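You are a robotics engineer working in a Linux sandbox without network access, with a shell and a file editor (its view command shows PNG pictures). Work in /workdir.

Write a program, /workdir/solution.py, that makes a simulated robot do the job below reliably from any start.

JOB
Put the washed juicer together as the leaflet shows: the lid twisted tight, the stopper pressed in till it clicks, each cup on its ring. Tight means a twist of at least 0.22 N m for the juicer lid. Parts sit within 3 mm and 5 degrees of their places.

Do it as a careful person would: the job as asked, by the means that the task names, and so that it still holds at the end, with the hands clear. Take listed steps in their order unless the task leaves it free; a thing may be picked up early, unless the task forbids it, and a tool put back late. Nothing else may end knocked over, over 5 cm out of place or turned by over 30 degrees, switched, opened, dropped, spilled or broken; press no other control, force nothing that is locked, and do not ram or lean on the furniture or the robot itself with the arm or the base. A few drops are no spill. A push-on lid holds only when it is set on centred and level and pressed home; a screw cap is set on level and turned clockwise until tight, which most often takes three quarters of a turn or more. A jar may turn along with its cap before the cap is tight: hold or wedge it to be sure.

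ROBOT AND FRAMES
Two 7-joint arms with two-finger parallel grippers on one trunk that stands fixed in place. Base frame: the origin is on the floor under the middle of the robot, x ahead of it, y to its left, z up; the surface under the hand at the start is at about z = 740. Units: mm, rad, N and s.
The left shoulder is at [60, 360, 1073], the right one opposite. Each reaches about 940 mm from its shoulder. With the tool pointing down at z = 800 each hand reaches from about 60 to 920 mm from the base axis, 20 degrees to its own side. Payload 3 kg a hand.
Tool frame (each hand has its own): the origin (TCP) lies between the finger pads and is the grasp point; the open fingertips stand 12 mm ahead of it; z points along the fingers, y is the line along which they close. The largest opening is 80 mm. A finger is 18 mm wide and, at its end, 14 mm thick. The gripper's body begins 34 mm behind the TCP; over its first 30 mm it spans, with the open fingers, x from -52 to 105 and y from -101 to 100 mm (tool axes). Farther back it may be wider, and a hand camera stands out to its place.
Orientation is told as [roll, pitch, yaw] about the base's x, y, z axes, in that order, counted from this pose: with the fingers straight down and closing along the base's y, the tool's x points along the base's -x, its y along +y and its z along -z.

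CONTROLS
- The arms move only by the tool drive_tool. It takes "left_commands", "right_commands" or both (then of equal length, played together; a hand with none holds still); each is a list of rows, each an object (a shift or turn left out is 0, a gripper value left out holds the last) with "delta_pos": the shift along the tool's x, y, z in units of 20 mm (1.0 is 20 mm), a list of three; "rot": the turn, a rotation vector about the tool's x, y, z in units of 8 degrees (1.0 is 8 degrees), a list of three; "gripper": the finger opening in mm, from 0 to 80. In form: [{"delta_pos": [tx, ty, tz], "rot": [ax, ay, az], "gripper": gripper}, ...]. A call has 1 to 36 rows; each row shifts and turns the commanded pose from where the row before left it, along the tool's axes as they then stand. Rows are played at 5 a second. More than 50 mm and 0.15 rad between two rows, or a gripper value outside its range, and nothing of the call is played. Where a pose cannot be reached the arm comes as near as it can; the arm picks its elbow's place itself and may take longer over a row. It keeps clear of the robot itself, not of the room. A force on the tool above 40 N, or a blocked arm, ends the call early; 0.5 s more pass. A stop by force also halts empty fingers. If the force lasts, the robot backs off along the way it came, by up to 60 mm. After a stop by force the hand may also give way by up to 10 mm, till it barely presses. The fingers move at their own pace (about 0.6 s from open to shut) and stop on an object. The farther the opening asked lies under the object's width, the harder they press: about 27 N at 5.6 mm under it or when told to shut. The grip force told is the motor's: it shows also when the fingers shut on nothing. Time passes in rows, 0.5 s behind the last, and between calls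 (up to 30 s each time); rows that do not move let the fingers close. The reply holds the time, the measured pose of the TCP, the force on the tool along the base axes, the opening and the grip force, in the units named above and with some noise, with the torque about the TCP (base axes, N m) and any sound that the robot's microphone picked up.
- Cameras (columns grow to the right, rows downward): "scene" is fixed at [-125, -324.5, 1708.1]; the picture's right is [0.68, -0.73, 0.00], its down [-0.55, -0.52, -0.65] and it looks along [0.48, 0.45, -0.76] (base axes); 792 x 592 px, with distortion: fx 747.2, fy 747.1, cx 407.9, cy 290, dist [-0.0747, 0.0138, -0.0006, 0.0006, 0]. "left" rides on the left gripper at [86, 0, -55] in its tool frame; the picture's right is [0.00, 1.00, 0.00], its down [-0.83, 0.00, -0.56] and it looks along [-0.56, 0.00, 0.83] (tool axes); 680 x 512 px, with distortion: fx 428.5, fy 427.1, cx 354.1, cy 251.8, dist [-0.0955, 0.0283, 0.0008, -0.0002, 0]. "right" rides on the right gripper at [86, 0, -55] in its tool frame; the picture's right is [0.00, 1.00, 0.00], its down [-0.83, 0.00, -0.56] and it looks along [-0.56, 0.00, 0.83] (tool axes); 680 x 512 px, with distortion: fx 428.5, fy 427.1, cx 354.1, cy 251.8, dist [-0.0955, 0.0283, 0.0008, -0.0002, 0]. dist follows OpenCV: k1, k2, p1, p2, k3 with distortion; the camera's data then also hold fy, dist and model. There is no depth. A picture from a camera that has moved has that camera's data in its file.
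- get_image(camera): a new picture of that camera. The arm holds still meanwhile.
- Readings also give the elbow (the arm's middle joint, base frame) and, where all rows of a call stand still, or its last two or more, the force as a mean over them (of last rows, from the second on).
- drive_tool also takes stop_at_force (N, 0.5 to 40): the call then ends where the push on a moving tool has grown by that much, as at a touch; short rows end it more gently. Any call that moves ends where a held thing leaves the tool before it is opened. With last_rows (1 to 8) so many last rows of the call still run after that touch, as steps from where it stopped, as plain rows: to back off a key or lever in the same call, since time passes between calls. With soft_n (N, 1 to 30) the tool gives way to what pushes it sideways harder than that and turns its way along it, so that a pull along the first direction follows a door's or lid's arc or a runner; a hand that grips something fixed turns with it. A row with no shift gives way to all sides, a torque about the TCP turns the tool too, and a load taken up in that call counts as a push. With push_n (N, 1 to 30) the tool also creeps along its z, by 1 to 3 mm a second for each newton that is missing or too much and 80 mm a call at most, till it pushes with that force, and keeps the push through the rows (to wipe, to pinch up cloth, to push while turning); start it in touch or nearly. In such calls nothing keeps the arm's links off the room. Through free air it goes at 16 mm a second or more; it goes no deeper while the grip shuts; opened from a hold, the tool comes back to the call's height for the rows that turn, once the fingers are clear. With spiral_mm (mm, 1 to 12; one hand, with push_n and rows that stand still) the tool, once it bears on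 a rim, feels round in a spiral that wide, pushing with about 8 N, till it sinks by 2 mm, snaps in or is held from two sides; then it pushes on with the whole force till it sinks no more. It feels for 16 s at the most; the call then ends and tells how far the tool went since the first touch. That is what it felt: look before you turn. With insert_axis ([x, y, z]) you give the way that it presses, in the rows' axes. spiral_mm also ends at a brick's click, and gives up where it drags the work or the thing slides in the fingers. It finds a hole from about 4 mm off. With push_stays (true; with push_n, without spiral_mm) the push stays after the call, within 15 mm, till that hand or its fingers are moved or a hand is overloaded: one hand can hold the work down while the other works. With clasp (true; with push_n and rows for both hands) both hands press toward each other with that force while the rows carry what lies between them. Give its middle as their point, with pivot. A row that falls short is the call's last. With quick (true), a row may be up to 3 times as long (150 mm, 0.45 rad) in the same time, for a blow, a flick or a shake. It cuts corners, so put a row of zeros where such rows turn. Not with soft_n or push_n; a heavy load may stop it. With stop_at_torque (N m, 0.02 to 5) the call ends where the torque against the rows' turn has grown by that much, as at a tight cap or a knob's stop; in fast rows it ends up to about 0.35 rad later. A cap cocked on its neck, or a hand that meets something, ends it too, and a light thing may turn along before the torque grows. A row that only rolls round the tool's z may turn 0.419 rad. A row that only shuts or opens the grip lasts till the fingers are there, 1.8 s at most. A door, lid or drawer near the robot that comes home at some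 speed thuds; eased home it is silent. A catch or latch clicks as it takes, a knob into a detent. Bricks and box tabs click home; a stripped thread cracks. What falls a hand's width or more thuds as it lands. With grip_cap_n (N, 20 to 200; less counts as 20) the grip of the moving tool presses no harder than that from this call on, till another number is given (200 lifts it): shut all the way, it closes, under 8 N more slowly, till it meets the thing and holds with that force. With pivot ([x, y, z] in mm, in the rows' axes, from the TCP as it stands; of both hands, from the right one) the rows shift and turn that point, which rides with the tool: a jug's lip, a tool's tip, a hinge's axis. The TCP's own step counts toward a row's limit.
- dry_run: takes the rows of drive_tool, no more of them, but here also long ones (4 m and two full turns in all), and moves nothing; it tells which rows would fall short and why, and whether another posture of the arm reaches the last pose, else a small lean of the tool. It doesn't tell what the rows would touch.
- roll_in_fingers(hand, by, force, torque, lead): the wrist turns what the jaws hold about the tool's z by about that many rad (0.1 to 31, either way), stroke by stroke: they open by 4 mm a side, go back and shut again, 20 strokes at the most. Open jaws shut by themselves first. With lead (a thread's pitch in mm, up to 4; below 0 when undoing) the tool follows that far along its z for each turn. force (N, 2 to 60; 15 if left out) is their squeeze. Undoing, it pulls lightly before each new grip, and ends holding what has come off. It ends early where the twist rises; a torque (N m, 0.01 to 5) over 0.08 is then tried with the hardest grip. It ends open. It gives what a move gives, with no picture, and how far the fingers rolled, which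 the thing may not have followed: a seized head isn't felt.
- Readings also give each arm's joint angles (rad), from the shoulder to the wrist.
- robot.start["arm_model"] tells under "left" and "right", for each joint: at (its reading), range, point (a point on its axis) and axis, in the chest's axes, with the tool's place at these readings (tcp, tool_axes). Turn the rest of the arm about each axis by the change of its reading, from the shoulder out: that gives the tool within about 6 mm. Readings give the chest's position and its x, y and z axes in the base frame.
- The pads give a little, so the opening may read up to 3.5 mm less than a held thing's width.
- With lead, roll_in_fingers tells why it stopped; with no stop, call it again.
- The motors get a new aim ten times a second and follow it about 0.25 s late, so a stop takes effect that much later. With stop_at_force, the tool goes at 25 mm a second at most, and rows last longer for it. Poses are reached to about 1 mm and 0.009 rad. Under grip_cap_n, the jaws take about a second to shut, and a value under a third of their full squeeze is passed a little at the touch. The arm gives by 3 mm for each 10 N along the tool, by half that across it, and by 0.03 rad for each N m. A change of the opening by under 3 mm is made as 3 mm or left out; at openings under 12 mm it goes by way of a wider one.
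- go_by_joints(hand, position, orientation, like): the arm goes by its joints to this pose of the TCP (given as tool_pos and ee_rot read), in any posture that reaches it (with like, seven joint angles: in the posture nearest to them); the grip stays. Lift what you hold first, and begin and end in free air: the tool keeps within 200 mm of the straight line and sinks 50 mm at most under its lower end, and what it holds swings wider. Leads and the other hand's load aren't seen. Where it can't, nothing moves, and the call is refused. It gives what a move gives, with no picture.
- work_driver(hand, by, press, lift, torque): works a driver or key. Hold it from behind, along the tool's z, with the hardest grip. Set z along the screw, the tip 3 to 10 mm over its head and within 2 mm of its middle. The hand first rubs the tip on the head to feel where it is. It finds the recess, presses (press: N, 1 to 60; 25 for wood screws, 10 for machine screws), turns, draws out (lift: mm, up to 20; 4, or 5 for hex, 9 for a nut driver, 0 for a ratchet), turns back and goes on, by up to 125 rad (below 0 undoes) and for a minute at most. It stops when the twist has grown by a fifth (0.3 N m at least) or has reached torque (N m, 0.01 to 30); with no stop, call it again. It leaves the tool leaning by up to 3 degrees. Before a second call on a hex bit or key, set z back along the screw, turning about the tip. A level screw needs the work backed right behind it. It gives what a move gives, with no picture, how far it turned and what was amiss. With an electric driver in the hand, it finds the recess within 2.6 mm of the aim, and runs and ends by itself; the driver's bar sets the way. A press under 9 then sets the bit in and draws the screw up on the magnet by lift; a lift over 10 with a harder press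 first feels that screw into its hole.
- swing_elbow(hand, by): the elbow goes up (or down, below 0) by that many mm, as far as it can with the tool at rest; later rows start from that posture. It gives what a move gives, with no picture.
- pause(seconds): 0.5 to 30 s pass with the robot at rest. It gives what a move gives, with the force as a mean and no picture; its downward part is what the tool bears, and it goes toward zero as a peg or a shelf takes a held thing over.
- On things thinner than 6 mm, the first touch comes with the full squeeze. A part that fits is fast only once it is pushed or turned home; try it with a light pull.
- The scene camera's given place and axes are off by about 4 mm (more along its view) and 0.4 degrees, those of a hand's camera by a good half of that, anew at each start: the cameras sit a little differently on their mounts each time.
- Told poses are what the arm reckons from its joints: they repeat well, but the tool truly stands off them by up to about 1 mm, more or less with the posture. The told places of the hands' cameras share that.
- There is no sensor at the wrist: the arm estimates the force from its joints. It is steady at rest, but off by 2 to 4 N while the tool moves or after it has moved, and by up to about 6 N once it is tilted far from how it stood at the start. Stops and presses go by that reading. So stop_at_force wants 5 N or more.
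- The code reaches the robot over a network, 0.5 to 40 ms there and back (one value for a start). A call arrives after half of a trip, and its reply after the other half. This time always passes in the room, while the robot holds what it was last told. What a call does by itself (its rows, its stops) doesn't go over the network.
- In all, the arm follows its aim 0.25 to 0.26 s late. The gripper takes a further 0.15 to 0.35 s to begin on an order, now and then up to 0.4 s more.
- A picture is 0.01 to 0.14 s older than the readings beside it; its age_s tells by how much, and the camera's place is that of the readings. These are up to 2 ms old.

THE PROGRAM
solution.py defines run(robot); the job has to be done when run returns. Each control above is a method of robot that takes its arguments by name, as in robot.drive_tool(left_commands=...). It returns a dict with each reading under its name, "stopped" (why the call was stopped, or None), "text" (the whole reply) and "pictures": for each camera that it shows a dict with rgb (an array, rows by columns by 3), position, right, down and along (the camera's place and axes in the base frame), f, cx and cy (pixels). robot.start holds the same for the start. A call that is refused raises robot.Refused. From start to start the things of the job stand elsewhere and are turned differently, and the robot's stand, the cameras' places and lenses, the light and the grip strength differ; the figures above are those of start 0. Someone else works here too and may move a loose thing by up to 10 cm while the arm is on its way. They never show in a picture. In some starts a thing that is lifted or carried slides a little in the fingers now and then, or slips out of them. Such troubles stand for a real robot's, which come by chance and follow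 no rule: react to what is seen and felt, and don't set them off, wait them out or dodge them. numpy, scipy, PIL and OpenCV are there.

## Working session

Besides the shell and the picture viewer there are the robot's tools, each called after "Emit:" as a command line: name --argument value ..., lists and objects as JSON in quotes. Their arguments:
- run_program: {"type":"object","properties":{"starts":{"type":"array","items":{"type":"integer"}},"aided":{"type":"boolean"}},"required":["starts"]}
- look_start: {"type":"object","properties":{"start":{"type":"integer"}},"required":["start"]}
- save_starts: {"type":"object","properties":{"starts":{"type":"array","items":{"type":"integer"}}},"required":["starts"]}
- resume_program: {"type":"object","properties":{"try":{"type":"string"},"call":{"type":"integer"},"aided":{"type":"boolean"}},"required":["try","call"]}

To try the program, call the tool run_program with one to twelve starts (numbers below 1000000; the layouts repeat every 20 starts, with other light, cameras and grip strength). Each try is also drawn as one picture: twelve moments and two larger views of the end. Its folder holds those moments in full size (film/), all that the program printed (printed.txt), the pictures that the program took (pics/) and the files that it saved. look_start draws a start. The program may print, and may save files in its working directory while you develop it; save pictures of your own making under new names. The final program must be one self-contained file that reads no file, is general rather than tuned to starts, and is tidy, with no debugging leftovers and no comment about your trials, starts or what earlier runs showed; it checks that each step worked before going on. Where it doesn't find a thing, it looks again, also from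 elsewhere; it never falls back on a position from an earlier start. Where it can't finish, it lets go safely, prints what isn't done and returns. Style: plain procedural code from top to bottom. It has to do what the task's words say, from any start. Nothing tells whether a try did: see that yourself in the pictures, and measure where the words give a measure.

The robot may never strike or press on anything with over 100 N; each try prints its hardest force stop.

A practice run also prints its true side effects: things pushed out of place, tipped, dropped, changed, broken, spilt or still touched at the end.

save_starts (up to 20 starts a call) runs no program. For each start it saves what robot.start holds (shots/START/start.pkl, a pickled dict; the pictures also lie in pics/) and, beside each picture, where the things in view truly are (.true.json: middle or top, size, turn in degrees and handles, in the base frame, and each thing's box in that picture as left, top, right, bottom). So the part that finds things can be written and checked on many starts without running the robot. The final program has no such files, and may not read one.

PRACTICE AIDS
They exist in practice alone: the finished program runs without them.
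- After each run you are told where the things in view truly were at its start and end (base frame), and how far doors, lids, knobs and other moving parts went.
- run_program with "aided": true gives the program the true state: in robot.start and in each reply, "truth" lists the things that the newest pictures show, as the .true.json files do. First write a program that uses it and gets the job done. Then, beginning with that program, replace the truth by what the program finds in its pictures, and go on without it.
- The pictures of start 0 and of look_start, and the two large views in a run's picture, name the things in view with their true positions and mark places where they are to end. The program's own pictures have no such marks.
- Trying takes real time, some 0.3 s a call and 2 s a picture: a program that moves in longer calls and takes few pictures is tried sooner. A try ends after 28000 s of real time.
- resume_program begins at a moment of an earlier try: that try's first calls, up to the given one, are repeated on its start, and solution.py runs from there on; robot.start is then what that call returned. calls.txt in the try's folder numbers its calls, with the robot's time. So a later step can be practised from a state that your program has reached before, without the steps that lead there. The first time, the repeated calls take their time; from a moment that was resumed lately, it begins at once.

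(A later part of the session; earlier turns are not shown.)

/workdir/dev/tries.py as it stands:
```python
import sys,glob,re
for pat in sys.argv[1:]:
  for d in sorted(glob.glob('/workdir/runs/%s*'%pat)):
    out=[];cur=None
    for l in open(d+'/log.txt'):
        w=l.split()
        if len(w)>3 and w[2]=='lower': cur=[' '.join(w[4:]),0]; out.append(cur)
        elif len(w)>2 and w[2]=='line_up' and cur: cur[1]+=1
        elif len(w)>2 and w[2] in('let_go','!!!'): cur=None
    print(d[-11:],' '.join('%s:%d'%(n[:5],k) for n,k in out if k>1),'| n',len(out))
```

```bash
cd /workdir && wc -l src/*.py && ls runs | tail -20 && cat dev/rep.sh
```

```text
   84 src/a_head.py
  170 src/b_shapes.py
  204 src/c_vision.py
  189 src/d_search.py
  283 src/e_arms.py
  261 src/f_plan.py
  180 src/g_look.py
  411 src/h_job.py
 1782 total
031_start63
031_start66
031_start67
031_start72
031_start85
032_start67
033_start103
033_start105
033_start106
033_start107
033_start110
033_start112
034_start121
034_start122
034_start123
034_start124
034_start128
034_start129
034_start131
034_start133
#!/bin/bash
cd /workdir; date
for r in runs/$1_start*; do echo "== $r ey $(grep -E '\. l ' $r/log.txt | grep -oE ' ey -?[0-9]+' | awk '{print $2}' | sort -n | tail -1)"; grep -E '!!!|leant|dry run' $r/log.txt | cut -c1-170; done; cd dev; python tries.py $1
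```

```bash
cd /workdir && cat src/a_*.py src/b_*.py
```

```text
"""Puts the slow juicer together in the order of its leaflet.

Lengths are in mm and angles in rad. The place of a thing is a 4 x 4 matrix with its origin in the
middle of the thing's foot. The pose of a hand is [x, y, z, roll, pitch, yaw], as the robot reads it.
"""
from itertools import product

import cv2
import numpy as np
from scipy.ndimage import map_coordinates
from scipy.spatial.transform import Rotation

TABLE = 740.0
HANDS = ('left', 'right')
UP = np.array([0.0, 0.0, 1.0])
DEG = np.pi / 180
FALLEN = 30 * DEG
TOOL_DOWN = np.diag([-1.0, 1.0, -1.0])

where = {}      # name: place in the base frame, for each thing that is not in a hand
held = {}       # hand: (name, place in the tool frame)
mount = {}      # camera: correction of its place
state = {}      # the robot, its last readings, the work area and the parts on the motor so far
rng = np.random.default_rng(0)


class Trouble(Exception):
    """A step did not work out."""


# ---------------------------------------------------------------- geometry

def unit(v):
    return v / np.maximum(np.linalg.norm(v, axis=-1, keepdims=True), 1e-9)


def heading(angle):
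    return np.array([np.cos(angle), np.sin(angle), 0.0])


def wrap(angle, period=2 * np.pi):
    return (angle + period / 2) % period - period / 2


def frame(position, rotation=np.eye(3)):
    place = np.eye(4)
    place[:3, :3], place[:3, 3] = rotation, position
    return place


def upright(position, yaw=0.0):
    return frame(position, Rotation.from_rotvec(yaw * UP).as_matrix())


def yaw_of(place):
    return np.arctan2(place[1, 0], place[0, 0])


def tilt_of(place):
    return np.arccos(np.clip(place[2, 2], -1, 1))


def carry(place, points):
    return points @ place[:3, :3].T + place[:3, 3]


def local(place, points):
    return (points - place[:3, 3]) @ place[:3, :3]


def shifted(twist, pivot):
    """The motion that turns by twist[3:] about the pivot and shifts by twist[:3]."""
    turn = Rotation.from_rotvec(twist[3:]).as_matrix()
    return frame(pivot - turn @ pivot + twist[:3], turn)


def tool_axes(poses):
    return Rotation.from_euler('xyz', np.asarray(poses)[..., 3:]).as_matrix() @ TOOL_DOWN


def tool_frame(pose):
    return frame(pose[:3], tool_axes(pose))


# ---------------------------------------------------------------- shapes of the things

def tube(z0, z1, r0, r1=None, wall=99.0, x=0.0, clear=False):
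    """An upright round solid with the radius r0 at the height z0 and r1 at z1."""
    return dict(z=(z0, z1), low=(r0,), high=(r1 or r0,), wall=wall, x=x, clear=clear)


def block(z0, z1, low, high=None):
    """A solid between two rectangles, each given as (x0, x1, y0, y1)."""
    return dict(z=(z0, z1), low=low, high=high or low, clear=False)


def ring(r, z, x=0.0, y=0.0, arc=(0, 360)):
    """Points along a level circle, each with its tangent."""
    count = int(max(r, 12) * (arc[1] - arc[0]) * DEG / 3)
    a = (arc[0] + (np.arange(count) + 0.5) * (arc[1] - arc[0]) / count) * DEG
    return np.stack([x + r * np.cos(a), y + r * np.sin(a), z + 0 * a, -np.sin(a), np.cos(a), 0 * a], 1)


def line(a, b, step=2.5):
    """Points along a straight edge, each with its tangent."""
    a, b = np.array(a, float), np.array(b, float)
    length = np.linalg.norm(b - a)
    along = np.linspace(1.5, length - 1.5, max(3, int(length / step)))[:, None]
    return np.hstack([a + along * unit(b - a), 0 * along + unit(b - a)])


def outline(z, x0, x1, y0, y1, step=2.5):
    corners = [(x0, y0, z), (x1, y0, z), (x1, y1, z), (x0, y1, z)]
    return np.vstack([line(corners[i - 1], corners[i], step) for i in range(4)])


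def posts(z0, z1, x0, x1, y0, y1):
    return np.vstack([line((x, y, z0), (x, y, z1)) for x in (x0, x1) for y in (y0, y1)])


def shape(solids, marks, paint, edges=(), flanks=(), period=None, rests=()):
    """Marks are the level edges that show from above. Flanks are cones, (r0, z0, r1, z1, x), whose
    outline depends on the viewpoint. The period is the turn after which the thing looks the same.
    Rests are its tilts, in degrees about its x and y, when it has fallen over."""
    skin = []
    for solid in solids:
        z0, z1 = solid['z']
        for t in np.linspace(0, 1, int((z1 - z0) / 9) + 2):
            size = (1 - t) * np.array(solid['low']) + t * np.array(solid['high'])
            z = z0 + t * (z1 - z0)
            skin.append(ring(size[0], z, solid['x'])[::2] if len(size) == 1 else outline(z, *size, step=7))
    skin = np.vstack(skin)[:, :3]
    middle = (skin.min(0) + skin.max(0)) / 2
    return dict(solids=solids, marks=np.vstack(marks), edges=np.vstack([*marks, *edges]), flanks=flanks, rests=rests,
                paint=[(colour, np.vstack(points)[:, :3]) for colour, *points in paint], period=period,
                skin=skin, middle=middle, reach=np.linalg.norm(skin - middle, axis=1).max(),
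                radius=np.hypot(skin[:, 0], skin[:, 1]).max(), height=skin[:, 2].max())


def cup(clear, paint, edges):
    return shape([tube(0, 76, 26.8, 29.7, 2.5, clear=clear), tube(0, 4, 26.8, clear=clear)],
                 [ring(30, 75.6), ring(27.15, 75.7)], paint, [ring(27.1, 0.4), *edges], [(27.1, 0, 29.9, 76, 0)],
                 rests=[(0, 88), (0, 180)])


SHAPES = {
    'motor': shape(
        [block(0, 6, (-140, 140, -65, 65)), tube(6, 95, 60, 57), tube(95, 102, 55.8, wall=4.3), tube(95, 126, 7, 5)],
        [ring(r, 6, x) for r in (31.3, 33.6) for x in (-100, 100)]
        + [ring(r, 102, arc=(-70, 250)) for r in (51.6, 55.8)],
        [('red', ring(25, 95), ring(40, 95)),
         ('light', *[line((x - 18, y, 6), (x + 18, y, 6)) for x in (-100, 100) for y in (-45, -41)])],
        [line((-105, y, 6), (105, y, 6), 6) for y in (-65, 65)] + [line((x, -30, 6), (x, 30, 6)) for x in (-140, 140)],
        period=2 * np.pi),
    'leaflet': shape(
        [block(0, 265, (-210, 210, -96, 96), (-210, 210, 52, 56))],
        [line((-210, -96, 1), (210, -96, 1), 5)],
        [('red', [(x, -80.6, 28) for x in (-162, -42, 106, 136)], [(x, -37.6, 105) for x in (-162, -82, 0, 162)]),
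         ('dark', [(x, -80.6, 28) for x in (56, 66, 86, 156)]), ('light', [(x, -80.6, 28) for x in (-110, -95, 10, 30)])],
        [line((x, -96, 1), (x, 52, 265), 5) for x in (-210, 210)], period=2 * np.pi),
    'block': shape(
        [block(0, 18, (-20, 20, -20, 20))], [outline(18, -20, 20, -20, 20), ring(6.5, 18)],
        [('tan', ring(14, 18))], [outline(0, -20, 20, -20, 20), posts(0, 18, -20, 20, -20, 20)], period=np.pi / 2),
    'hopper': shape(
        [tube(0, 16, 28.7, wall=3), tube(16, 36.5, 28.7, 44.5, 5), tube(36.5, 45, 44.5, wall=3.3)],
        [ring(44.8, 45.2), ring(41.1, 45.1)], [('red', ring(43, 45), ring(33, 29))],
        [ring(44.8, 36.4), ring(41.1, 36.5), ring(20.9, 15.7), ring(29, 1)],
        [(29, 0, 29, 16, 0), (44.7, 36.5, 44.7, 45, 0)], rests=[(0, 67), (0, 180)]),
    'bowl': shape(
        [tube(0, 50, 49.5, wall=2.5, clear=True), tube(0, 4, 49.5, wall=37), tube(0, 29.7, 11.5, x=-88.5),
         block(10, 24, (-82, -49, -8, 8)), block(0, 16, (-11, 11, -56, -49)), block(8, 12, (49, 92, -16, 16)),
         block(12, 30, (48, 93, -16.5, -14.5)), block(12, 30, (48, 93, 14.5, 16.5))],
        [ring(49.5, 50), ring(47, 50), ring(49.5, 4), ring(12.8, 4), ring(11.4, 29.7, -88.5), ring(6.1, 29.7, -88.5),
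         outline(16, -11, 11, -56, -49), *[line((50, y, 30), (93, y, 30)) for y in (-16.8, 16.8)]],
        [('orange', outline(16, -9, 9, -55, -51)), ('dark', ring(30, 4), ring(8, 29.7, -88.5))],
        [line((-79, y, 24), (-52, y, 24)) for y in (-8, 8)] + [line((50, y, 30), (93, y, 30)) for y in (-14.4, 14.4)]
        + [line((93, y, 10), (93, y, 30)) for y in (-16.7, 16.7)] + [line((93, -16, 9.7), (93, 16, 9.7), 1)],
        [(10.8, 0, 11.5, 29.7, -88.5), (49.5, 0, 49.5, 50, 0)], period=2 * np.pi, rests=[(-90, 0), (0, 180)]),
    'seal': shape(
        [tube(0, 4, 12, wall=3.5), tube(4, 12, 17.7, wall=9.2)], [ring(18.1, 11.3), ring(8.5, 11.8)], [('white', ring(13, 12))],
        [ring(18.1, 3.6), ring(9, 0)], [(18.1, 4, 18.1, 12, 0)], rests=[(0, 90), (0, 180)]),
    'gate': shape(
        [block(0, 2.2, (-3.5, 3.5, -13.3, 13.3), (-5, 5, -13.3, 13.3)), block(2.2, 32, (-5, 5, -13.3, 13.3))],
        [outline(31.9, -4.95, 4.95, -12.8, 12.8, 1.5)], [('yellow', outline(32, -2, 2, -10.5, 10.5))],
        [outline(0.3, -3.55, 3.55, -12.8, 12.8, 1.5), posts(2, 31, -4.95, 4.95, -12.8, 12.8),
         *[line((x, -12.8, 2), (x, 12.8, 2), 1.5) for x in (-4.95, 4.95)]],
        period=np.pi, rests=[(0, 90), (90, 0)]),
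    'stopper': shape(
        [tube(0, 11.5, 5.8), tube(11.5, 21.5, 11), tube(21.5, 24, 11, 9)], [ring(11.1, 21.6)], [('orange', ring(7, 24))],
        [ring(9.4, 23.4), ring(11, 11.5), ring(5.7, 0)], [(11, 11.5, 11, 21.5, 0), (5.9, 0, 5.9, 11.5, 0)],
        rests=[(0, 66), (0, 90), (0, 180)]),
    'auger': shape(
        [tube(0, 30, 19.5, 27), tube(30, 48, 28), tube(48, 58, 27, 20), tube(58, 74, 11)],
        [ring(11, 72.6)], [('brown', ring(6, 74), ring(17, 58))],
        [ring(11, 57.5), ring(20, -0.5)], [(11, 58, 11, 74, 0)], rests=[(0, 80), (0, 120)]),
    'cage': shape(
        [tube(0, 6, 45.5, wall=4.3), tube(6, 44, 45.5, wall=4.3, clear=True), tube(44, 55, 45.5, wall=4.3)],
        [ring(r, z) for r in (45.5, 41.2) for z in (55, 6)], [('light', ring(43.5, 55))],
        [ring(45.5, 44), ring(41.2, 44), ring(45.5, 0.5)], rests=[(0, 90), (0, 180)]),
    'strainer': shape(
        [tube(0, 8, 24.5, wall=6.2), tube(8, 51.5, 24.5, 37.5, 2), tube(51.5, 63.5, 39.5, wall=3.3)],
        [ring(39.5, 63.5), ring(36.2, 63.5)], [('dark', ring(37.8, 63.5))],
        [ring(39.5, 51.5), ring(36, 52.3), ring(18.4, 7), ring(25, 1.5)],
        [(24.5, 8, 37.5, 51, 0), (39.5, 51.5, 39.5, 63.5, 0)], rests=[(0, 74), (0, 180)]),
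    'lid': shape(
        [tube(0, 14, 53.7, wall=3.3), tube(14, 36, 49.7, wall=2.5, clear=True),
         tube(36, 50, 49.7, 24.6, 5, clear=True), tube(50, 95, 24.6, wall=4, clear=True)],
        [ring(24.6, 95), ring(20.8, 95), ring(53.7, 14), ring(49.7, 36.3), ring(20.8, 50)], [('plain', ring(35, 44))],
        [ring(53.7, 0), ring(47.2, 14), ring(24.7, 50.8)], [(24.6, 50, 24.6, 95, 0)], rests=[(0, 113)]),
    'pulp cup': cup(False, [('dark', ring(28, 76), ring(10, 60))], []),
    'pusher': shape(
        [tube(0, 43, 19), tube(43, 50, 19, 25), tube(50, 53, 25), tube(53, 86, 14), tube(86, 88, 14, 11)],
        [ring(13.9, 85), ring(25, 52.5)], [('dark', ring(7, 88), ring(20, 53))],
        [ring(19, -1), ring(13.9, 52.8)], [(13.9, 53, 13.9, 85, 0), (19.4, 0, 19.4, 43, 0)],
        rests=[(0, 84), (0, 108)]),
    'juice cup': cup(True, [('plain', ring(28, 76))], [ring(24.1, 3.8)]),
    'finger': shape(
        [block(-12, 12, (-9, 9, 0, 16), (-9, 9, 0, 14)), block(-36, -12, (-11, 11, 2, 30), (-10, 10, 0, 18))],
        [outline(12, -9, 9, 0, 14)], []),
    'pads': shape(
        [block(-5.9, 9.2, (-9, 9, 40, 49)), block(-5.9, 9.2, (-9, 9, -49, -40))],
        [line((x0, side * y0, z0), (x1, side * y1, z1), 0.5) for side in (1, -1) for x0, y0, z0, x1, y1, z1 in (
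            (9, 49, -6, 9, 49, 9), (9, 39, 9.2, 9, 50, 9.2), (9, 48.7, -5.9, -9, 48.7, -5.9), (-9, 40, -5.6, -9, 49, -5.6))],
        [('dark', *[line((9, y, -5), (9, y, 8)) for y in (-45, 45)])], period=np.pi),
}


def laid_down(name, rotation):
    """The place of a thing that is turned so, with its middle over the origin and its lowest point on it."""
    model = SHAPES[name]
    return frame(-np.append((rotation @ model['middle'])[:2], (model['skin'] @ rotation[2]).min()), rotation)


def gap(name, points, opaque=False):
    """Signed distance from points, given in the thing's own frame, to its solids."""
    x, y, z = points[..., 0], points[..., 1], points[..., 2]
    nearest = np.full(x.shape, np.inf)
    for solid in SHAPES[name]['solids']:
        if opaque and solid['clear']:
            continue
        z0, z1 = solid['z']
        t = np.clip((z - z0) / (z1 - z0), 0, 1)
        size = [a + t * (b - a) for a, b in zip(solid['low'], solid['high'])]
        if len(size) == 1:
            beyond = np.hypot(x - solid['x'], y) - size[0]
            apart = [np.maximum(beyond, -beyond - solid['wall'])]
        else:
            apart = [np.maximum(size[0] - x, x - size[1]), np.maximum(size[2] - y, y - size[3])]
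        apart.append(np.maximum(z0 - z, z - z1))
        outside = np.sqrt(sum(np.maximum(d, 0) ** 2 for d in apart))
        nearest = np.minimum(nearest, outside + np.minimum(np.maximum.reduce(apart), 0))
    return nearest
```

```bash
cd /workdir && cat src/c_*.py src/d_*.py
```

```text
# ---------------------------------------------------------------- pictures

LENS = frame([86, 0, -55], np.array([[0, 1, 0], [-0.8273, 0, -0.5618], [-0.5618, 0, 0.8273]]).T)
SECTORS = 8
COLOURS = ('red', 'orange', 'yellow', 'brown', 'tan', 'white', 'light', 'dark', 'plain')


def colour_maps(rgb):
    """A map with one bit for each of COLOURS, from a picture in which the lit table has the value 1."""
    hue, sat, value = cv2.split(cv2.cvtColor(rgb, cv2.COLOR_RGB2HSV))
    hue, shade = (hue + 60) % 360 - 60, min(np.median(value[:350]), 1)
    maps = dict(red=(abs(hue) < 11) & (sat > 0.3), orange=(abs(hue - 25) < 10) & (sat > 0.62),
                yellow=(abs(hue - 50) < 12) & (sat > 0.5), brown=(abs(hue - 19) < 8) & (sat > 0.28) & (value < 1.3),
                tan=(abs(hue - 31) < 7) & (abs(sat - 0.45) < 0.18), white=(sat < 0.28) & (value > 1.1 * shade),
                light=(sat < 0.25) & (value > 0.9 * shade), dark=(sat < 0.35) & (value < 0.78),
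                plain=(sat < 0.2) & (value > 0.55 * shade) & (value < 1.25))
    return sum(maps[colour].astype(np.uint16) << bit for bit, colour in enumerate(COLOURS))


def find_edges(rgb):
    """Edge points to a fraction of a pixel and, for each sector of direction, a map of the nearest one."""
    dx, dy = cv2.Sobel(rgb, cv2.CV_32F, 1, 0), cv2.Sobel(rgb, cv2.CV_32F, 0, 1)
    xx, yy, xy = (dx * dx).mean(2), (dy * dy).mean(2), (dx * dy).mean(2)
    angle = 0.5 * np.arctan2(2 * xy, xx - yy)
    size = np.sqrt((xx + yy + np.hypot(xx - yy, 2 * xy)) / 2)
    noise = max(np.median(size), 2.0)
    slopes = [(8 * size * f(angle)).astype(np.int16) for f in (np.cos, np.sin)]
    rows, cols = np.nonzero(cv2.Canny(*slopes, 8 * 1.7 * noise, 8 * 3.3 * noise, L2gradient=True))
    points, angle = np.stack([cols, rows], 1).astype(np.float32), angle[rows, cols]
    normal = np.stack([np.cos(angle), np.sin(angle)], 1)
    a, b, c = [map_coordinates(size, (points + k * normal).T[::-1], order=1, mode='nearest') for k in (-1, 0, 1)]
    points += normal * np.clip(0.5 * (a - c) / np.minimum(a - 2 * b + c, -1e-3), -0.7, 0.7)[:, None]
    nearest = np.zeros((SECTORS, *size.shape), np.uint16)
    for sector in range(SECTORS):
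        chosen = np.nonzero(abs(wrap(angle - sector * np.pi / SECTORS, np.pi)) < 20 * DEG)[0]
        if len(chosen):
            others = np.ones(size.shape, np.uint8)
            others[rows[chosen], cols[chosen]] = 0
            labels = cv2.distanceTransformWithLabels(others, cv2.DIST_L2, 5, labelType=cv2.DIST_LABEL_PIXEL)[1]
            nearest[sector] = chosen[labels - 1]
    return np.vstack([points, [[-99, -99]]]).astype(np.float32), nearest


def make_view(picture, hand, tool, opening):
    lens = np.array([[picture['f'], 0, picture['cx']], [0, picture['fy'], picture['cy']], [0, 0, 1]])
    maps = cv2.initUndistortRectifyMap(lens, np.array(picture['dist']), None, lens, picture['rgb'].shape[1::-1], cv2.CV_32F)
    rgb = cv2.GaussianBlur(cv2.remap(picture['rgb'].astype(np.float32), *maps, cv2.INTER_CUBIC, None, cv2.BORDER_REPLICATE), (0, 0), 0.8)
    points, nearest = find_edges(rgb)
    greys = state.setdefault('greys', {}).setdefault(hand, [])
    greys.append(np.median(rgb[:350], (0, 1)))
    fingers = [('finger', tool @ upright([0, side * opening / 2, 0], (1 - side) * np.pi / 2)) for side in (1, -1)]
    return dict(hand=hand, tool=tool, lens=lens, size=np.array(rgb.shape[1::-1]), points=points, nearest=nearest,
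                colours=colour_maps(np.maximum(rgb, 0) / np.median(greys[:8], 0)), fingers=fingers)


def camera_of(view):
    return view['tool'] @ LENS @ mount.get(view['hand'], np.eye(4))


def project(view, points):
    """The pixels of points in the base frame, and their depths."""
    seen = local(camera_of(view), points) @ view['lens'].T
    return seen[..., :2] / np.maximum(seen[..., 2:], 1e-3), seen[..., 2]


def in_picture(view, pixels):
    return ((pixels > 3) & (pixels < view['size'] - 4)).all(-1)


def cell(view, pixels):
    """Row and column of the pixels."""
    index = np.clip(pixels + 0.5, 0, view['size'] - 1).astype(np.intp)
    return index[..., 1], index[..., 0]


def sector_of(normals):
    return np.round(np.arctan2(normals[..., 1], normals[..., 0]) * SECTORS / np.pi).astype(np.intp) % SECTORS


def normals_of(view, points, tangents):
    along = unit(project(view, points + 0.1 * tangents)[0] - project(view, points)[0])
    return along[..., ::-1] * [-1, 1]


def in_sight(view, points, scene):
    """Which points lie in the picture with nothing of the scene, a list of (name, place), before them."""
    eye = camera_of(view)[:3, 3]
    free = in_picture(view, project(view, points)[0])
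    rays, length = unit(eye - points), np.linalg.norm(eye - points, axis=1)
    for name, place in scene + view['fingers']:
        middle, reach = carry(place, SHAPES[name]['middle']), SHAPES[name]['reach']
        closest = ((middle - points) * rays).sum(1)
        chord = np.sqrt(np.maximum(reach ** 2 - ((middle - points) ** 2).sum(1) + closest ** 2, 0))
        first, last = np.maximum(closest - chord, 1.5), np.minimum(closest + chord, length)
        hit = np.nonzero(free & (last > first))[0]
        if len(hit):
            steps = first[hit, None] + (last - first)[hit, None] * np.linspace(0, 1, 64) ** 1.3
            path = local(place, points[hit, None] + steps[..., None] * rays[hit, None])
            free[hit] = gap(name, path.astype(np.float32), True).min(1) > (1.0 if name == 'finger' else -0.3)
    return free


def edges_from(eye, name, place):
    """The edges of a thing as seen from the eye: points and tangents in the base frame."""
    eye, model = local(place, eye), SHAPES[name]
    edges = [model['edges']]
    cones = [(*s['low'], s['z'][0], *s['high'], s['z'][1], s['x']) for s in model['solids'] if 'x' in s]
    for r0, z0, r1, z1, x in cones if tilt_of(place) > FALLEN else model['flanks']:
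        cosine = (r0 + (r1 - r0) / (z1 - z0) * (eye[2] - z0)) / max(np.hypot(eye[0] - x, eye[1]), 1e-6)
        for side in (1, -1) if abs(cosine) < 0.9 else ():
            out = heading(np.arctan2(eye[1], eye[0] - x) + side * np.arccos(cosine))
            edges.append(line(r0 * out + [x, 0, z0], r1 * out + [x, 0, z1]))
    edges = np.vstack(edges)
    return carry(place, edges[:, :3]), edges[:, 3:] @ place[:3, :3].T


def paint_of(name, place):
    """The colours of a thing, each with its points in the base frame."""
    paint, skin = SHAPES[name]['paint'], SHAPES[name]['skin']
    if tilt_of(place) > FALLEN and len(paint) == 1:
        paint = [(paint[0][0], 0.93 * skin[::len(skin) // 150 + 1] + 0.07 * SHAPES[name]['middle'])]
    return [(COLOURS.index(colour), carry(place, spots)) for colour, spots in paint]


def pixel_rates(view, points, pivot):
    """How the pixels of points change with each of the six parts of a twist about the pivot."""
    moves = [0.1 * axis + 0 * points for axis in np.eye(3)] + [np.cross(1e-3 * axis, points - pivot) for axis in np.eye(3)]
    rates = np.stack([project(view, points + move)[0] - project(view, points)[0] for move in moves], -1)
    return rates / np.repeat([0.1, 1e-3], 3)


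def expected(view, group, others, pivot):
    """What the view should show of a group of things: its edges and its coloured points."""
    eye = camera_of(view)[:3, 3]
    points, tangents = map(np.vstack, zip(*[edges_from(eye, *thing) for thing in group]))
    paint = [entry for thing in group for entry in paint_of(*thing)]
    colours = np.concatenate([np.full(len(spots), colour) for colour, spots in paint])
    spots = np.vstack([spots for _, spots in paint])
    free = in_sight(view, np.vstack([points, spots]), group + others)
    edge_free, spot_free = free[:len(points)], free[len(points):]
    points, spots = points[edge_free], spots[spot_free]
    pixels, depth = project(view, points)
    normals = normals_of(view, points, tangents[edge_free])
    return dict(view=view, pixels=pixels, normals=normals, sectors=sector_of(normals), rates=pixel_rates(view, points, pivot),
                slack=np.hypot(0.8, 0.25 * view['lens'][0, 0] / depth), colours=colours[spot_free],
                spots=project(view, spots)[0], spot_rates=pixel_rates(view, spots, pivot))


def misses(model, twists):
    """For each twist: the way from each expected edge point to the nearest edge, across it and in all."""
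    view = model['view']
    pixels = model['pixels'] + np.tensordot(twists, model['rates'], (1, 2))
    way = view['points'][view['nearest'][(model['sectors'], *cell(view, pixels))]] - pixels
    across = (way * model['normals']).sum(-1)
    return across, np.maximum(abs(across), np.linalg.norm(way, axis=-1) - 1.0)


def colours_met(model, twists):
    """For each twist: how many of the expected coloured points show their colour."""
    view, pixels = model['view'], model['spots'] + np.tensordot(twists, model['spot_rates'], (1, 2))
    return (view['colours'][cell(view, pixels)] >> model['colours'] & 1).sum(1)


def freedom(shift, turn, axes=np.eye(3)):
    """Twists, as columns, that are one standard deviation of a place along and about the given axes."""
    spread = np.kron(np.eye(2), axes) * np.concatenate([shift, np.array(turn) * DEG])
    return spread[:, spread.any(0)]


def fit(views, group, others, spread, pivot=None, starts=120):
    """Moves a group of things as one body, within the spread, till its edges lie on those of the views.
    Gives the motion, the shares of its edges and colours that the views bear out, and the edges' count."""
    pivot = group[0][1][:3, 3] if pivot is None else pivot
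    motion, best, size = np.eye(4), np.zeros(spread.shape[1]), spread.shape[1]
    for scatter, widths in ((1.2, (4, 3, 2, 1.5, 1, 1)), (0.25, (2, 1.5, 1, 1, 1))):
        moved = [(name, motion @ place) for name, place in group]
        models = [expected(view, moved, others, carry(motion, pivot)) for view in views]
        models = [model for model in models if len(model['pixels']) > 5]
        count = sum(len(model['pixels']) for model in models)
        if not models:
            return dict(motion=motion, edges=0.0, colour=0.0, count=0, models=[])
        weight = min(0.5, 8 / count ** 0.5)
        tries = scatter * rng.standard_normal((starts if scatter > 1 else starts // 4, size))
        tries[0] = 0
        for width in widths:
            normal, pull = np.eye(size), -(best + tries)
            for model in models:
                rates = np.einsum('ni,nij->nj', model['normals'], model['rates']) @ spread
                across, apart = misses(model, tries @ spread.T)
                slack = width * model['slack']
                trust = weight * np.exp(-0.5 * (apart / slack) ** 2) / model['slack'] ** 2
                normal = normal + (trust @ (rates[:, :, None] * rates[:, None]).reshape(len(rates), -1)).reshape(-1, size, size)
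                pull = pull + (trust * across) @ rates
            tries = tries + np.linalg.solve(normal, pull[..., None])[..., 0]
        twists = tries @ spread.T
        edges = sum(np.exp(-0.5 * (misses(m, twists)[1] / m['slack']) ** 2).sum(1) for m in models)
        colour = sum(colours_met(m, twists) for m in models)
        k = np.argmax(weight * (edges + 0.3 * colour) - 0.5 * ((best + tries) ** 2).sum(1))
        best, motion = best + tries[k], shifted(twists[k], carry(motion, pivot)) @ motion
    spots = sum(len(model['spots']) for model in models)
    return dict(motion=motion, edges=edges[k] / count, colour=(colour[k] + 0.5) / (spots + 1), count=count,
                models=models, twist=twists[k])


# ---------------------------------------------------------------- finding things

GRID = 2.0


def scene(*without):
    """All known things but the named ones, as a list of (name, place)."""
    return [(name, place) for name, place in where.items() if name not in without]


def on_table(name, shift=3.0, turn=3.0):
    return freedom([shift, shift, 0.5], [0, 0, turn if SHAPES[name]['period'] else 0])


def open_pixels(view, blockers):
    """A map of the pixels that are not covered by the fingers or the given things."""
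    covered = np.zeros(view['size'][::-1], np.uint8)
    for name, place in blockers + view['fingers']:
        skin = SHAPES[name]['skin']
        pixels, depth = project(view, carry(place, skin[skin[:, 2] > 8] if name == 'motor' else skin))
        if (depth > 20).any():
            cv2.fillConvexPoly(covered, cv2.convexHull(pixels[depth > 20].astype(np.int32)), 1)
    return covered == 0


def layer(views, masks, xs, ys, z, slack):
    """How well the views together show an edge of each direction, and each colour, over a level plane:
    from 0 to 255."""
    grid = np.stack([*np.meshgrid(xs, ys, indexing='ij'), np.full((len(xs), len(ys)), z)], -1).reshape(-1, 3)
    total, count = np.zeros((SECTORS + len(COLOURS), len(grid)), np.float32), np.full(len(grid), 0.3, np.float32)
    for view, mask in zip(views, masks):
        pixels, depth = project(view, grid)
        seen = np.nonzero(in_picture(view, pixels) & mask[cell(view, pixels)])[0]
        pixels, reach = pixels[seen].astype(np.float32), slack * view['lens'][0, 0] / depth[seen]
        index = cell(view, pixels)
        steps = [project(view, grid[seen] + axis)[0] - pixels for axis in np.eye(3)[:2]]
        for sector in range(SECTORS):
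            along = steps[0] * np.cos(sector * np.pi / SECTORS) + steps[1] * np.sin(sector * np.pi / SECTORS)
            way = view['points'][view['nearest'][(sector_of(along[:, ::-1] * [-1, 1]), *index)]] - pixels
            total[sector, seen] += np.exp(-0.5 * np.minimum((way ** 2).sum(1) / reach ** 2, 50))
        total[SECTORS:, seen] += view['colours'][index] >> np.arange(len(COLOURS))[:, None] & 1
        count[seen] += 1
    return np.round(255 * total / count).astype(np.uint8).reshape(-1, len(xs), len(ys))


def guesses(views, name, low, high, blockers, slack=1.5, number=5):
    """The likeliest places of a thing that stands on the table between the corners low and high."""
    model, margin = SHAPES[name], int(SHAPES[name]['radius'] / GRID) + 16
    xs, ys = [np.arange(low[i] - margin * GRID, high[i] + margin * GRID, GRID) for i in (0, 1)]
    masks = [open_pixels(view, blockers) for view in views]
    marks = model['marks'][::len(model['marks']) // 90 + 1]
    paint = [(SECTORS + COLOURS.index(colour), spots[::len(spots) // 15 + 1]) for colour, spots in model['paint']]
    heights = {round(z) for points in [marks] + [spots for _, spots in paint] for z in points[:, 2]}
    strips = np.array_split(xs, len(xs) // 80 + 1)
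    layers = {z: np.hstack([layer(views, masks, strip, ys, TABLE + z, slack) for strip in strips]) for z in heights}

    def mean(kinds, points):
        cells = np.round(points[:, :2] / GRID).astype(int) + margin
        total = np.zeros((len(xs) - 2 * margin, len(ys) - 2 * margin), np.uint16)
        for kind, (i, j), z in zip(kinds, cells, points[:, 2]):
            total += layers[round(z)][kind, i:i + len(total), j:j + total.shape[1]]
        return total / (255 * len(points))

    yaws = np.arange(0, model['period'] or 1e-3, min(2.5 * slack / model['radius'], 0.2))
    score, best_yaw = 0.0, 0.0
    for yaw in yaws:
        turn = upright([0, 0, 0], yaw)
        kinds = sector_of(carry(turn, marks[:, 3:]))
        value = mean(kinds, carry(turn, marks[:, :3]))
        for kind, spots in paint:
            value = value * (0.25 + mean([kind] * len(spots), carry(turn, spots)))
        score, best_yaw = np.maximum(score, value), np.where(value > score, yaw, best_yaw)
    grid = np.stack(np.meshgrid(xs[margin:-margin], ys[margin:-margin], [TABLE], indexing='ij'), -1)[:, :, 0]
    for other, place in scene(name):
        if place[2, 3] < TABLE + 3:
            score[gap(other, local(place, grid + 3 * UP)) < 3] = 0
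            score[np.linalg.norm(grid - place[:3, 3], axis=-1) < 25] = 0
    found = []
    for _ in range(number):
        k = np.unravel_index(score.argmax(), score.shape)
        found.append(upright(grid[k], best_yaw[k]))
        score[np.linalg.norm(grid - grid[k], axis=-1) < 8] = 0
    return found


def merit(result):
    return result['edges'] * (0.3 + 0.7 * result['colour']) * result['count'] / (result['count'] + 10)


def search(views, name, low, high, slack=1.5):
    """The best place for a thing on the table, and how well the views bear it out."""
    blockers = [thing for thing in scene(name) if thing[0] in ('motor', 'leaflet')]
    best = (0.0, None)
    for place in guesses(views, name, low, high, blockers, slack):
        near = [view for view in views if in_picture(view, project(view, carry(place, SHAPES[name]['skin']))[0]).any()]
        result = fit(near, [(name, place)], scene(name), on_table(name, 2 * slack, 2.0), starts=40)
        if merit(result) > best[0]:
            best = (merit(result), result['motion'] @ place)
    return best


def leeway(name, place, shift, turn):
    """How far the place of a thing that stands or lies somewhere may be off."""
    return on_table(name, shift, turn) if tilt_of(place) < 2 * DEG else freedom([shift, shift, 1.0], [2, 2, turn])


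def odd_spots(views, name, low, high, number=4):
    """Points on the table at which the views show edges and the colour of a thing, and no known thing stands."""
    model = SHAPES[name]
    xs, ys = [np.arange(low[i], high[i], 4.0) for i in (0, 1)]
    shown = layer(views, [open_pixels(view, scene(name)) for view in views], xs, ys, TABLE + 0.7 * model['radius'], 3.0) / 255
    edges, colour = [cv2.GaussianBlur(part, (0, 0), model['reach'] / 8)
                     for part in (shown[:SECTORS].mean(0), shown[SECTORS + COLOURS.index(model['paint'][-1][0])])]
    score, grid = edges * (0.1 + colour), np.stack(np.meshgrid(xs, ys, [TABLE], indexing='ij'), -1)[:, :, 0]
    spots = []
    while len(spots) < number and score.max() > 0:
        spots.append(grid[np.unravel_index(score.argmax(), score.shape)])
        score[np.linalg.norm(grid - spots[-1], axis=-1) < 0.7 * model['reach']] = 0
    return spots


def search_fallen(views, name, spots):
    """The best place for a thing that has fallen near one of the spots, on to the table or on to the
    plate of the motor, and how well the views bear it out."""
    model, found = SHAPES[name], [(0.0, None)]
    for spot in spots:
        on_plate = gap('motor', local(where['motor'], spot + 3 * UP)) < 0
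        spot = spot + 6 * UP * on_plate
        near = [view for view in views if in_picture(view, project(view, spot + 10 * UP)[0])][:5]
        for rest in model['rests'] + [(0, 0)] * int(on_plate):
            lying = laid_down(name, Rotation.from_rotvec(np.array([*rest, 0]) * DEG).as_matrix())
            turns = model['period'] or rest[1] % 180
            spread, trials = freedom([model['reach'] / 4] * 2 + [1.0], [0, 0, 8 * bool(turns)]), []
            for yaw in np.arange(0, 360 if turns else 1, 20) * DEG:
                place = upright(spot, yaw) @ lying
                result = fit(near, [(name, place)], scene(name), spread, spot, starts=48)
                trials.append((merit(result), result['motion'] @ place))
            for _, place in sorted(trials, key=lambda trial: -trial[0])[:2]:
                result = fit(near, [(name, place)], scene(name), leeway(name, place, 3, 4), carry(place, model['middle']))
                found.append((merit(result), result['motion'] @ place))
    return max(found, key=lambda entry: entry[0])


def sighting(view, name, place):
    """How far a view shows a thing off its place, as x, y, z and yaw; the weight of that; and how it
    changes with a twist of the camera. None if the thing does not show well."""
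    spread = freedom([2.5, 2.5, 2.5 if name == 'pads' else 1.5], [0, 0, bool(SHAPES[name]['period'])])
    result = fit([dict(view, fingers=[]) if name == 'pads' else view], [(name, place)], scene(name), spread, starts=40)
    if result['edges'] < 0.4 or result['count'] < 0.3 * len(SHAPES[name]['marks']):
        return None
    model, camera, parts = result['models'][0], camera_of(view), [0, 1, 2, 5]
    apart = misses(model, result['twist'][None])[1][0]
    rates = np.einsum('ni,nij->nj', model['normals'], model['rates'])[:, parts]
    known = (rates.T * np.exp(-0.5 * (apart / model['slack']) ** 2) / model['slack'] ** 2) @ rates * 0.3
    spread = np.linalg.inv(known + np.diag([1e-3, 1e-3, 1e-3, 1.0])) + np.diag([0.3, 0.3, 0.5, 0.003]) ** 2
    effect = -np.kron(np.eye(2), camera[:3, :3])
    effect[:3, 3:] = -np.cross(camera[:3, :3].T, place[:3, 3] - camera[:3, 3]).T
    seen = np.append((result['motion'] @ place - place)[:3, 3], yaw_of(result['motion']))
    return seen, np.linalg.inv(spread), effect[parts]


def calibrate(views, names):
    """Adjusts the mounts of the cameras and the places of the things till all views agree, and show
    the pads of the open fingers where they are."""
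    size = 12 + 3 * len(names)
    normal = np.diag(np.concatenate([np.tile([2.0] * 3 + [0.005] * 3, 2), np.tile([5, 5, 0.1], len(names))]) ** -2.0)
    so_far = [mount.setdefault(hand, np.eye(4)) for hand in HANDS]
    pull = np.zeros(size)
    pull[:12] = -np.diag(normal)[:12] * np.ravel([[m[:3, 3], Rotation.from_matrix(m[:3, :3]).as_rotvec()] for m in so_far])
    rows = []
    for view in views:
        for n, name in enumerate([*names, 'pads']):
            found = sighting(view, name, where.get(name, view['tool']))
            if found:
                effect = np.zeros((4, size + 3))
                effect[:, 6 * HANDS.index(view['hand']) + np.arange(6)] = found[2]
                effect[[0, 1, 3], 12 + 3 * n + np.arange(3)] = 1
                rows.append((effect[:, :size], found[1], found[0]))
    step = np.zeros(size)
    for tolerance in (1e4, 30, 10, 10):
        trust = [1 / (1 + (seen - a @ step) @ w @ (seen - a @ step) / tolerance) for a, w, seen in rows]
        step = np.linalg.solve(normal + sum(t * a.T @ w @ a for t, (a, w, _) in zip(trust, rows)),
                               pull + sum(t * a.T @ w @ seen for t, (a, w, seen) in zip(trust, rows)))
    for hand, twist in zip(HANDS, step[:12].reshape(2, 6)):
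        mount[hand] = mount[hand] @ shifted(twist, np.zeros(3))
    for name, (x, y, yaw) in zip(names, step[12:].reshape(-1, 3)):
        where[name] = upright([*where[name][:2, 3] + [x, y], TABLE], yaw_of(where[name]) + yaw)
```

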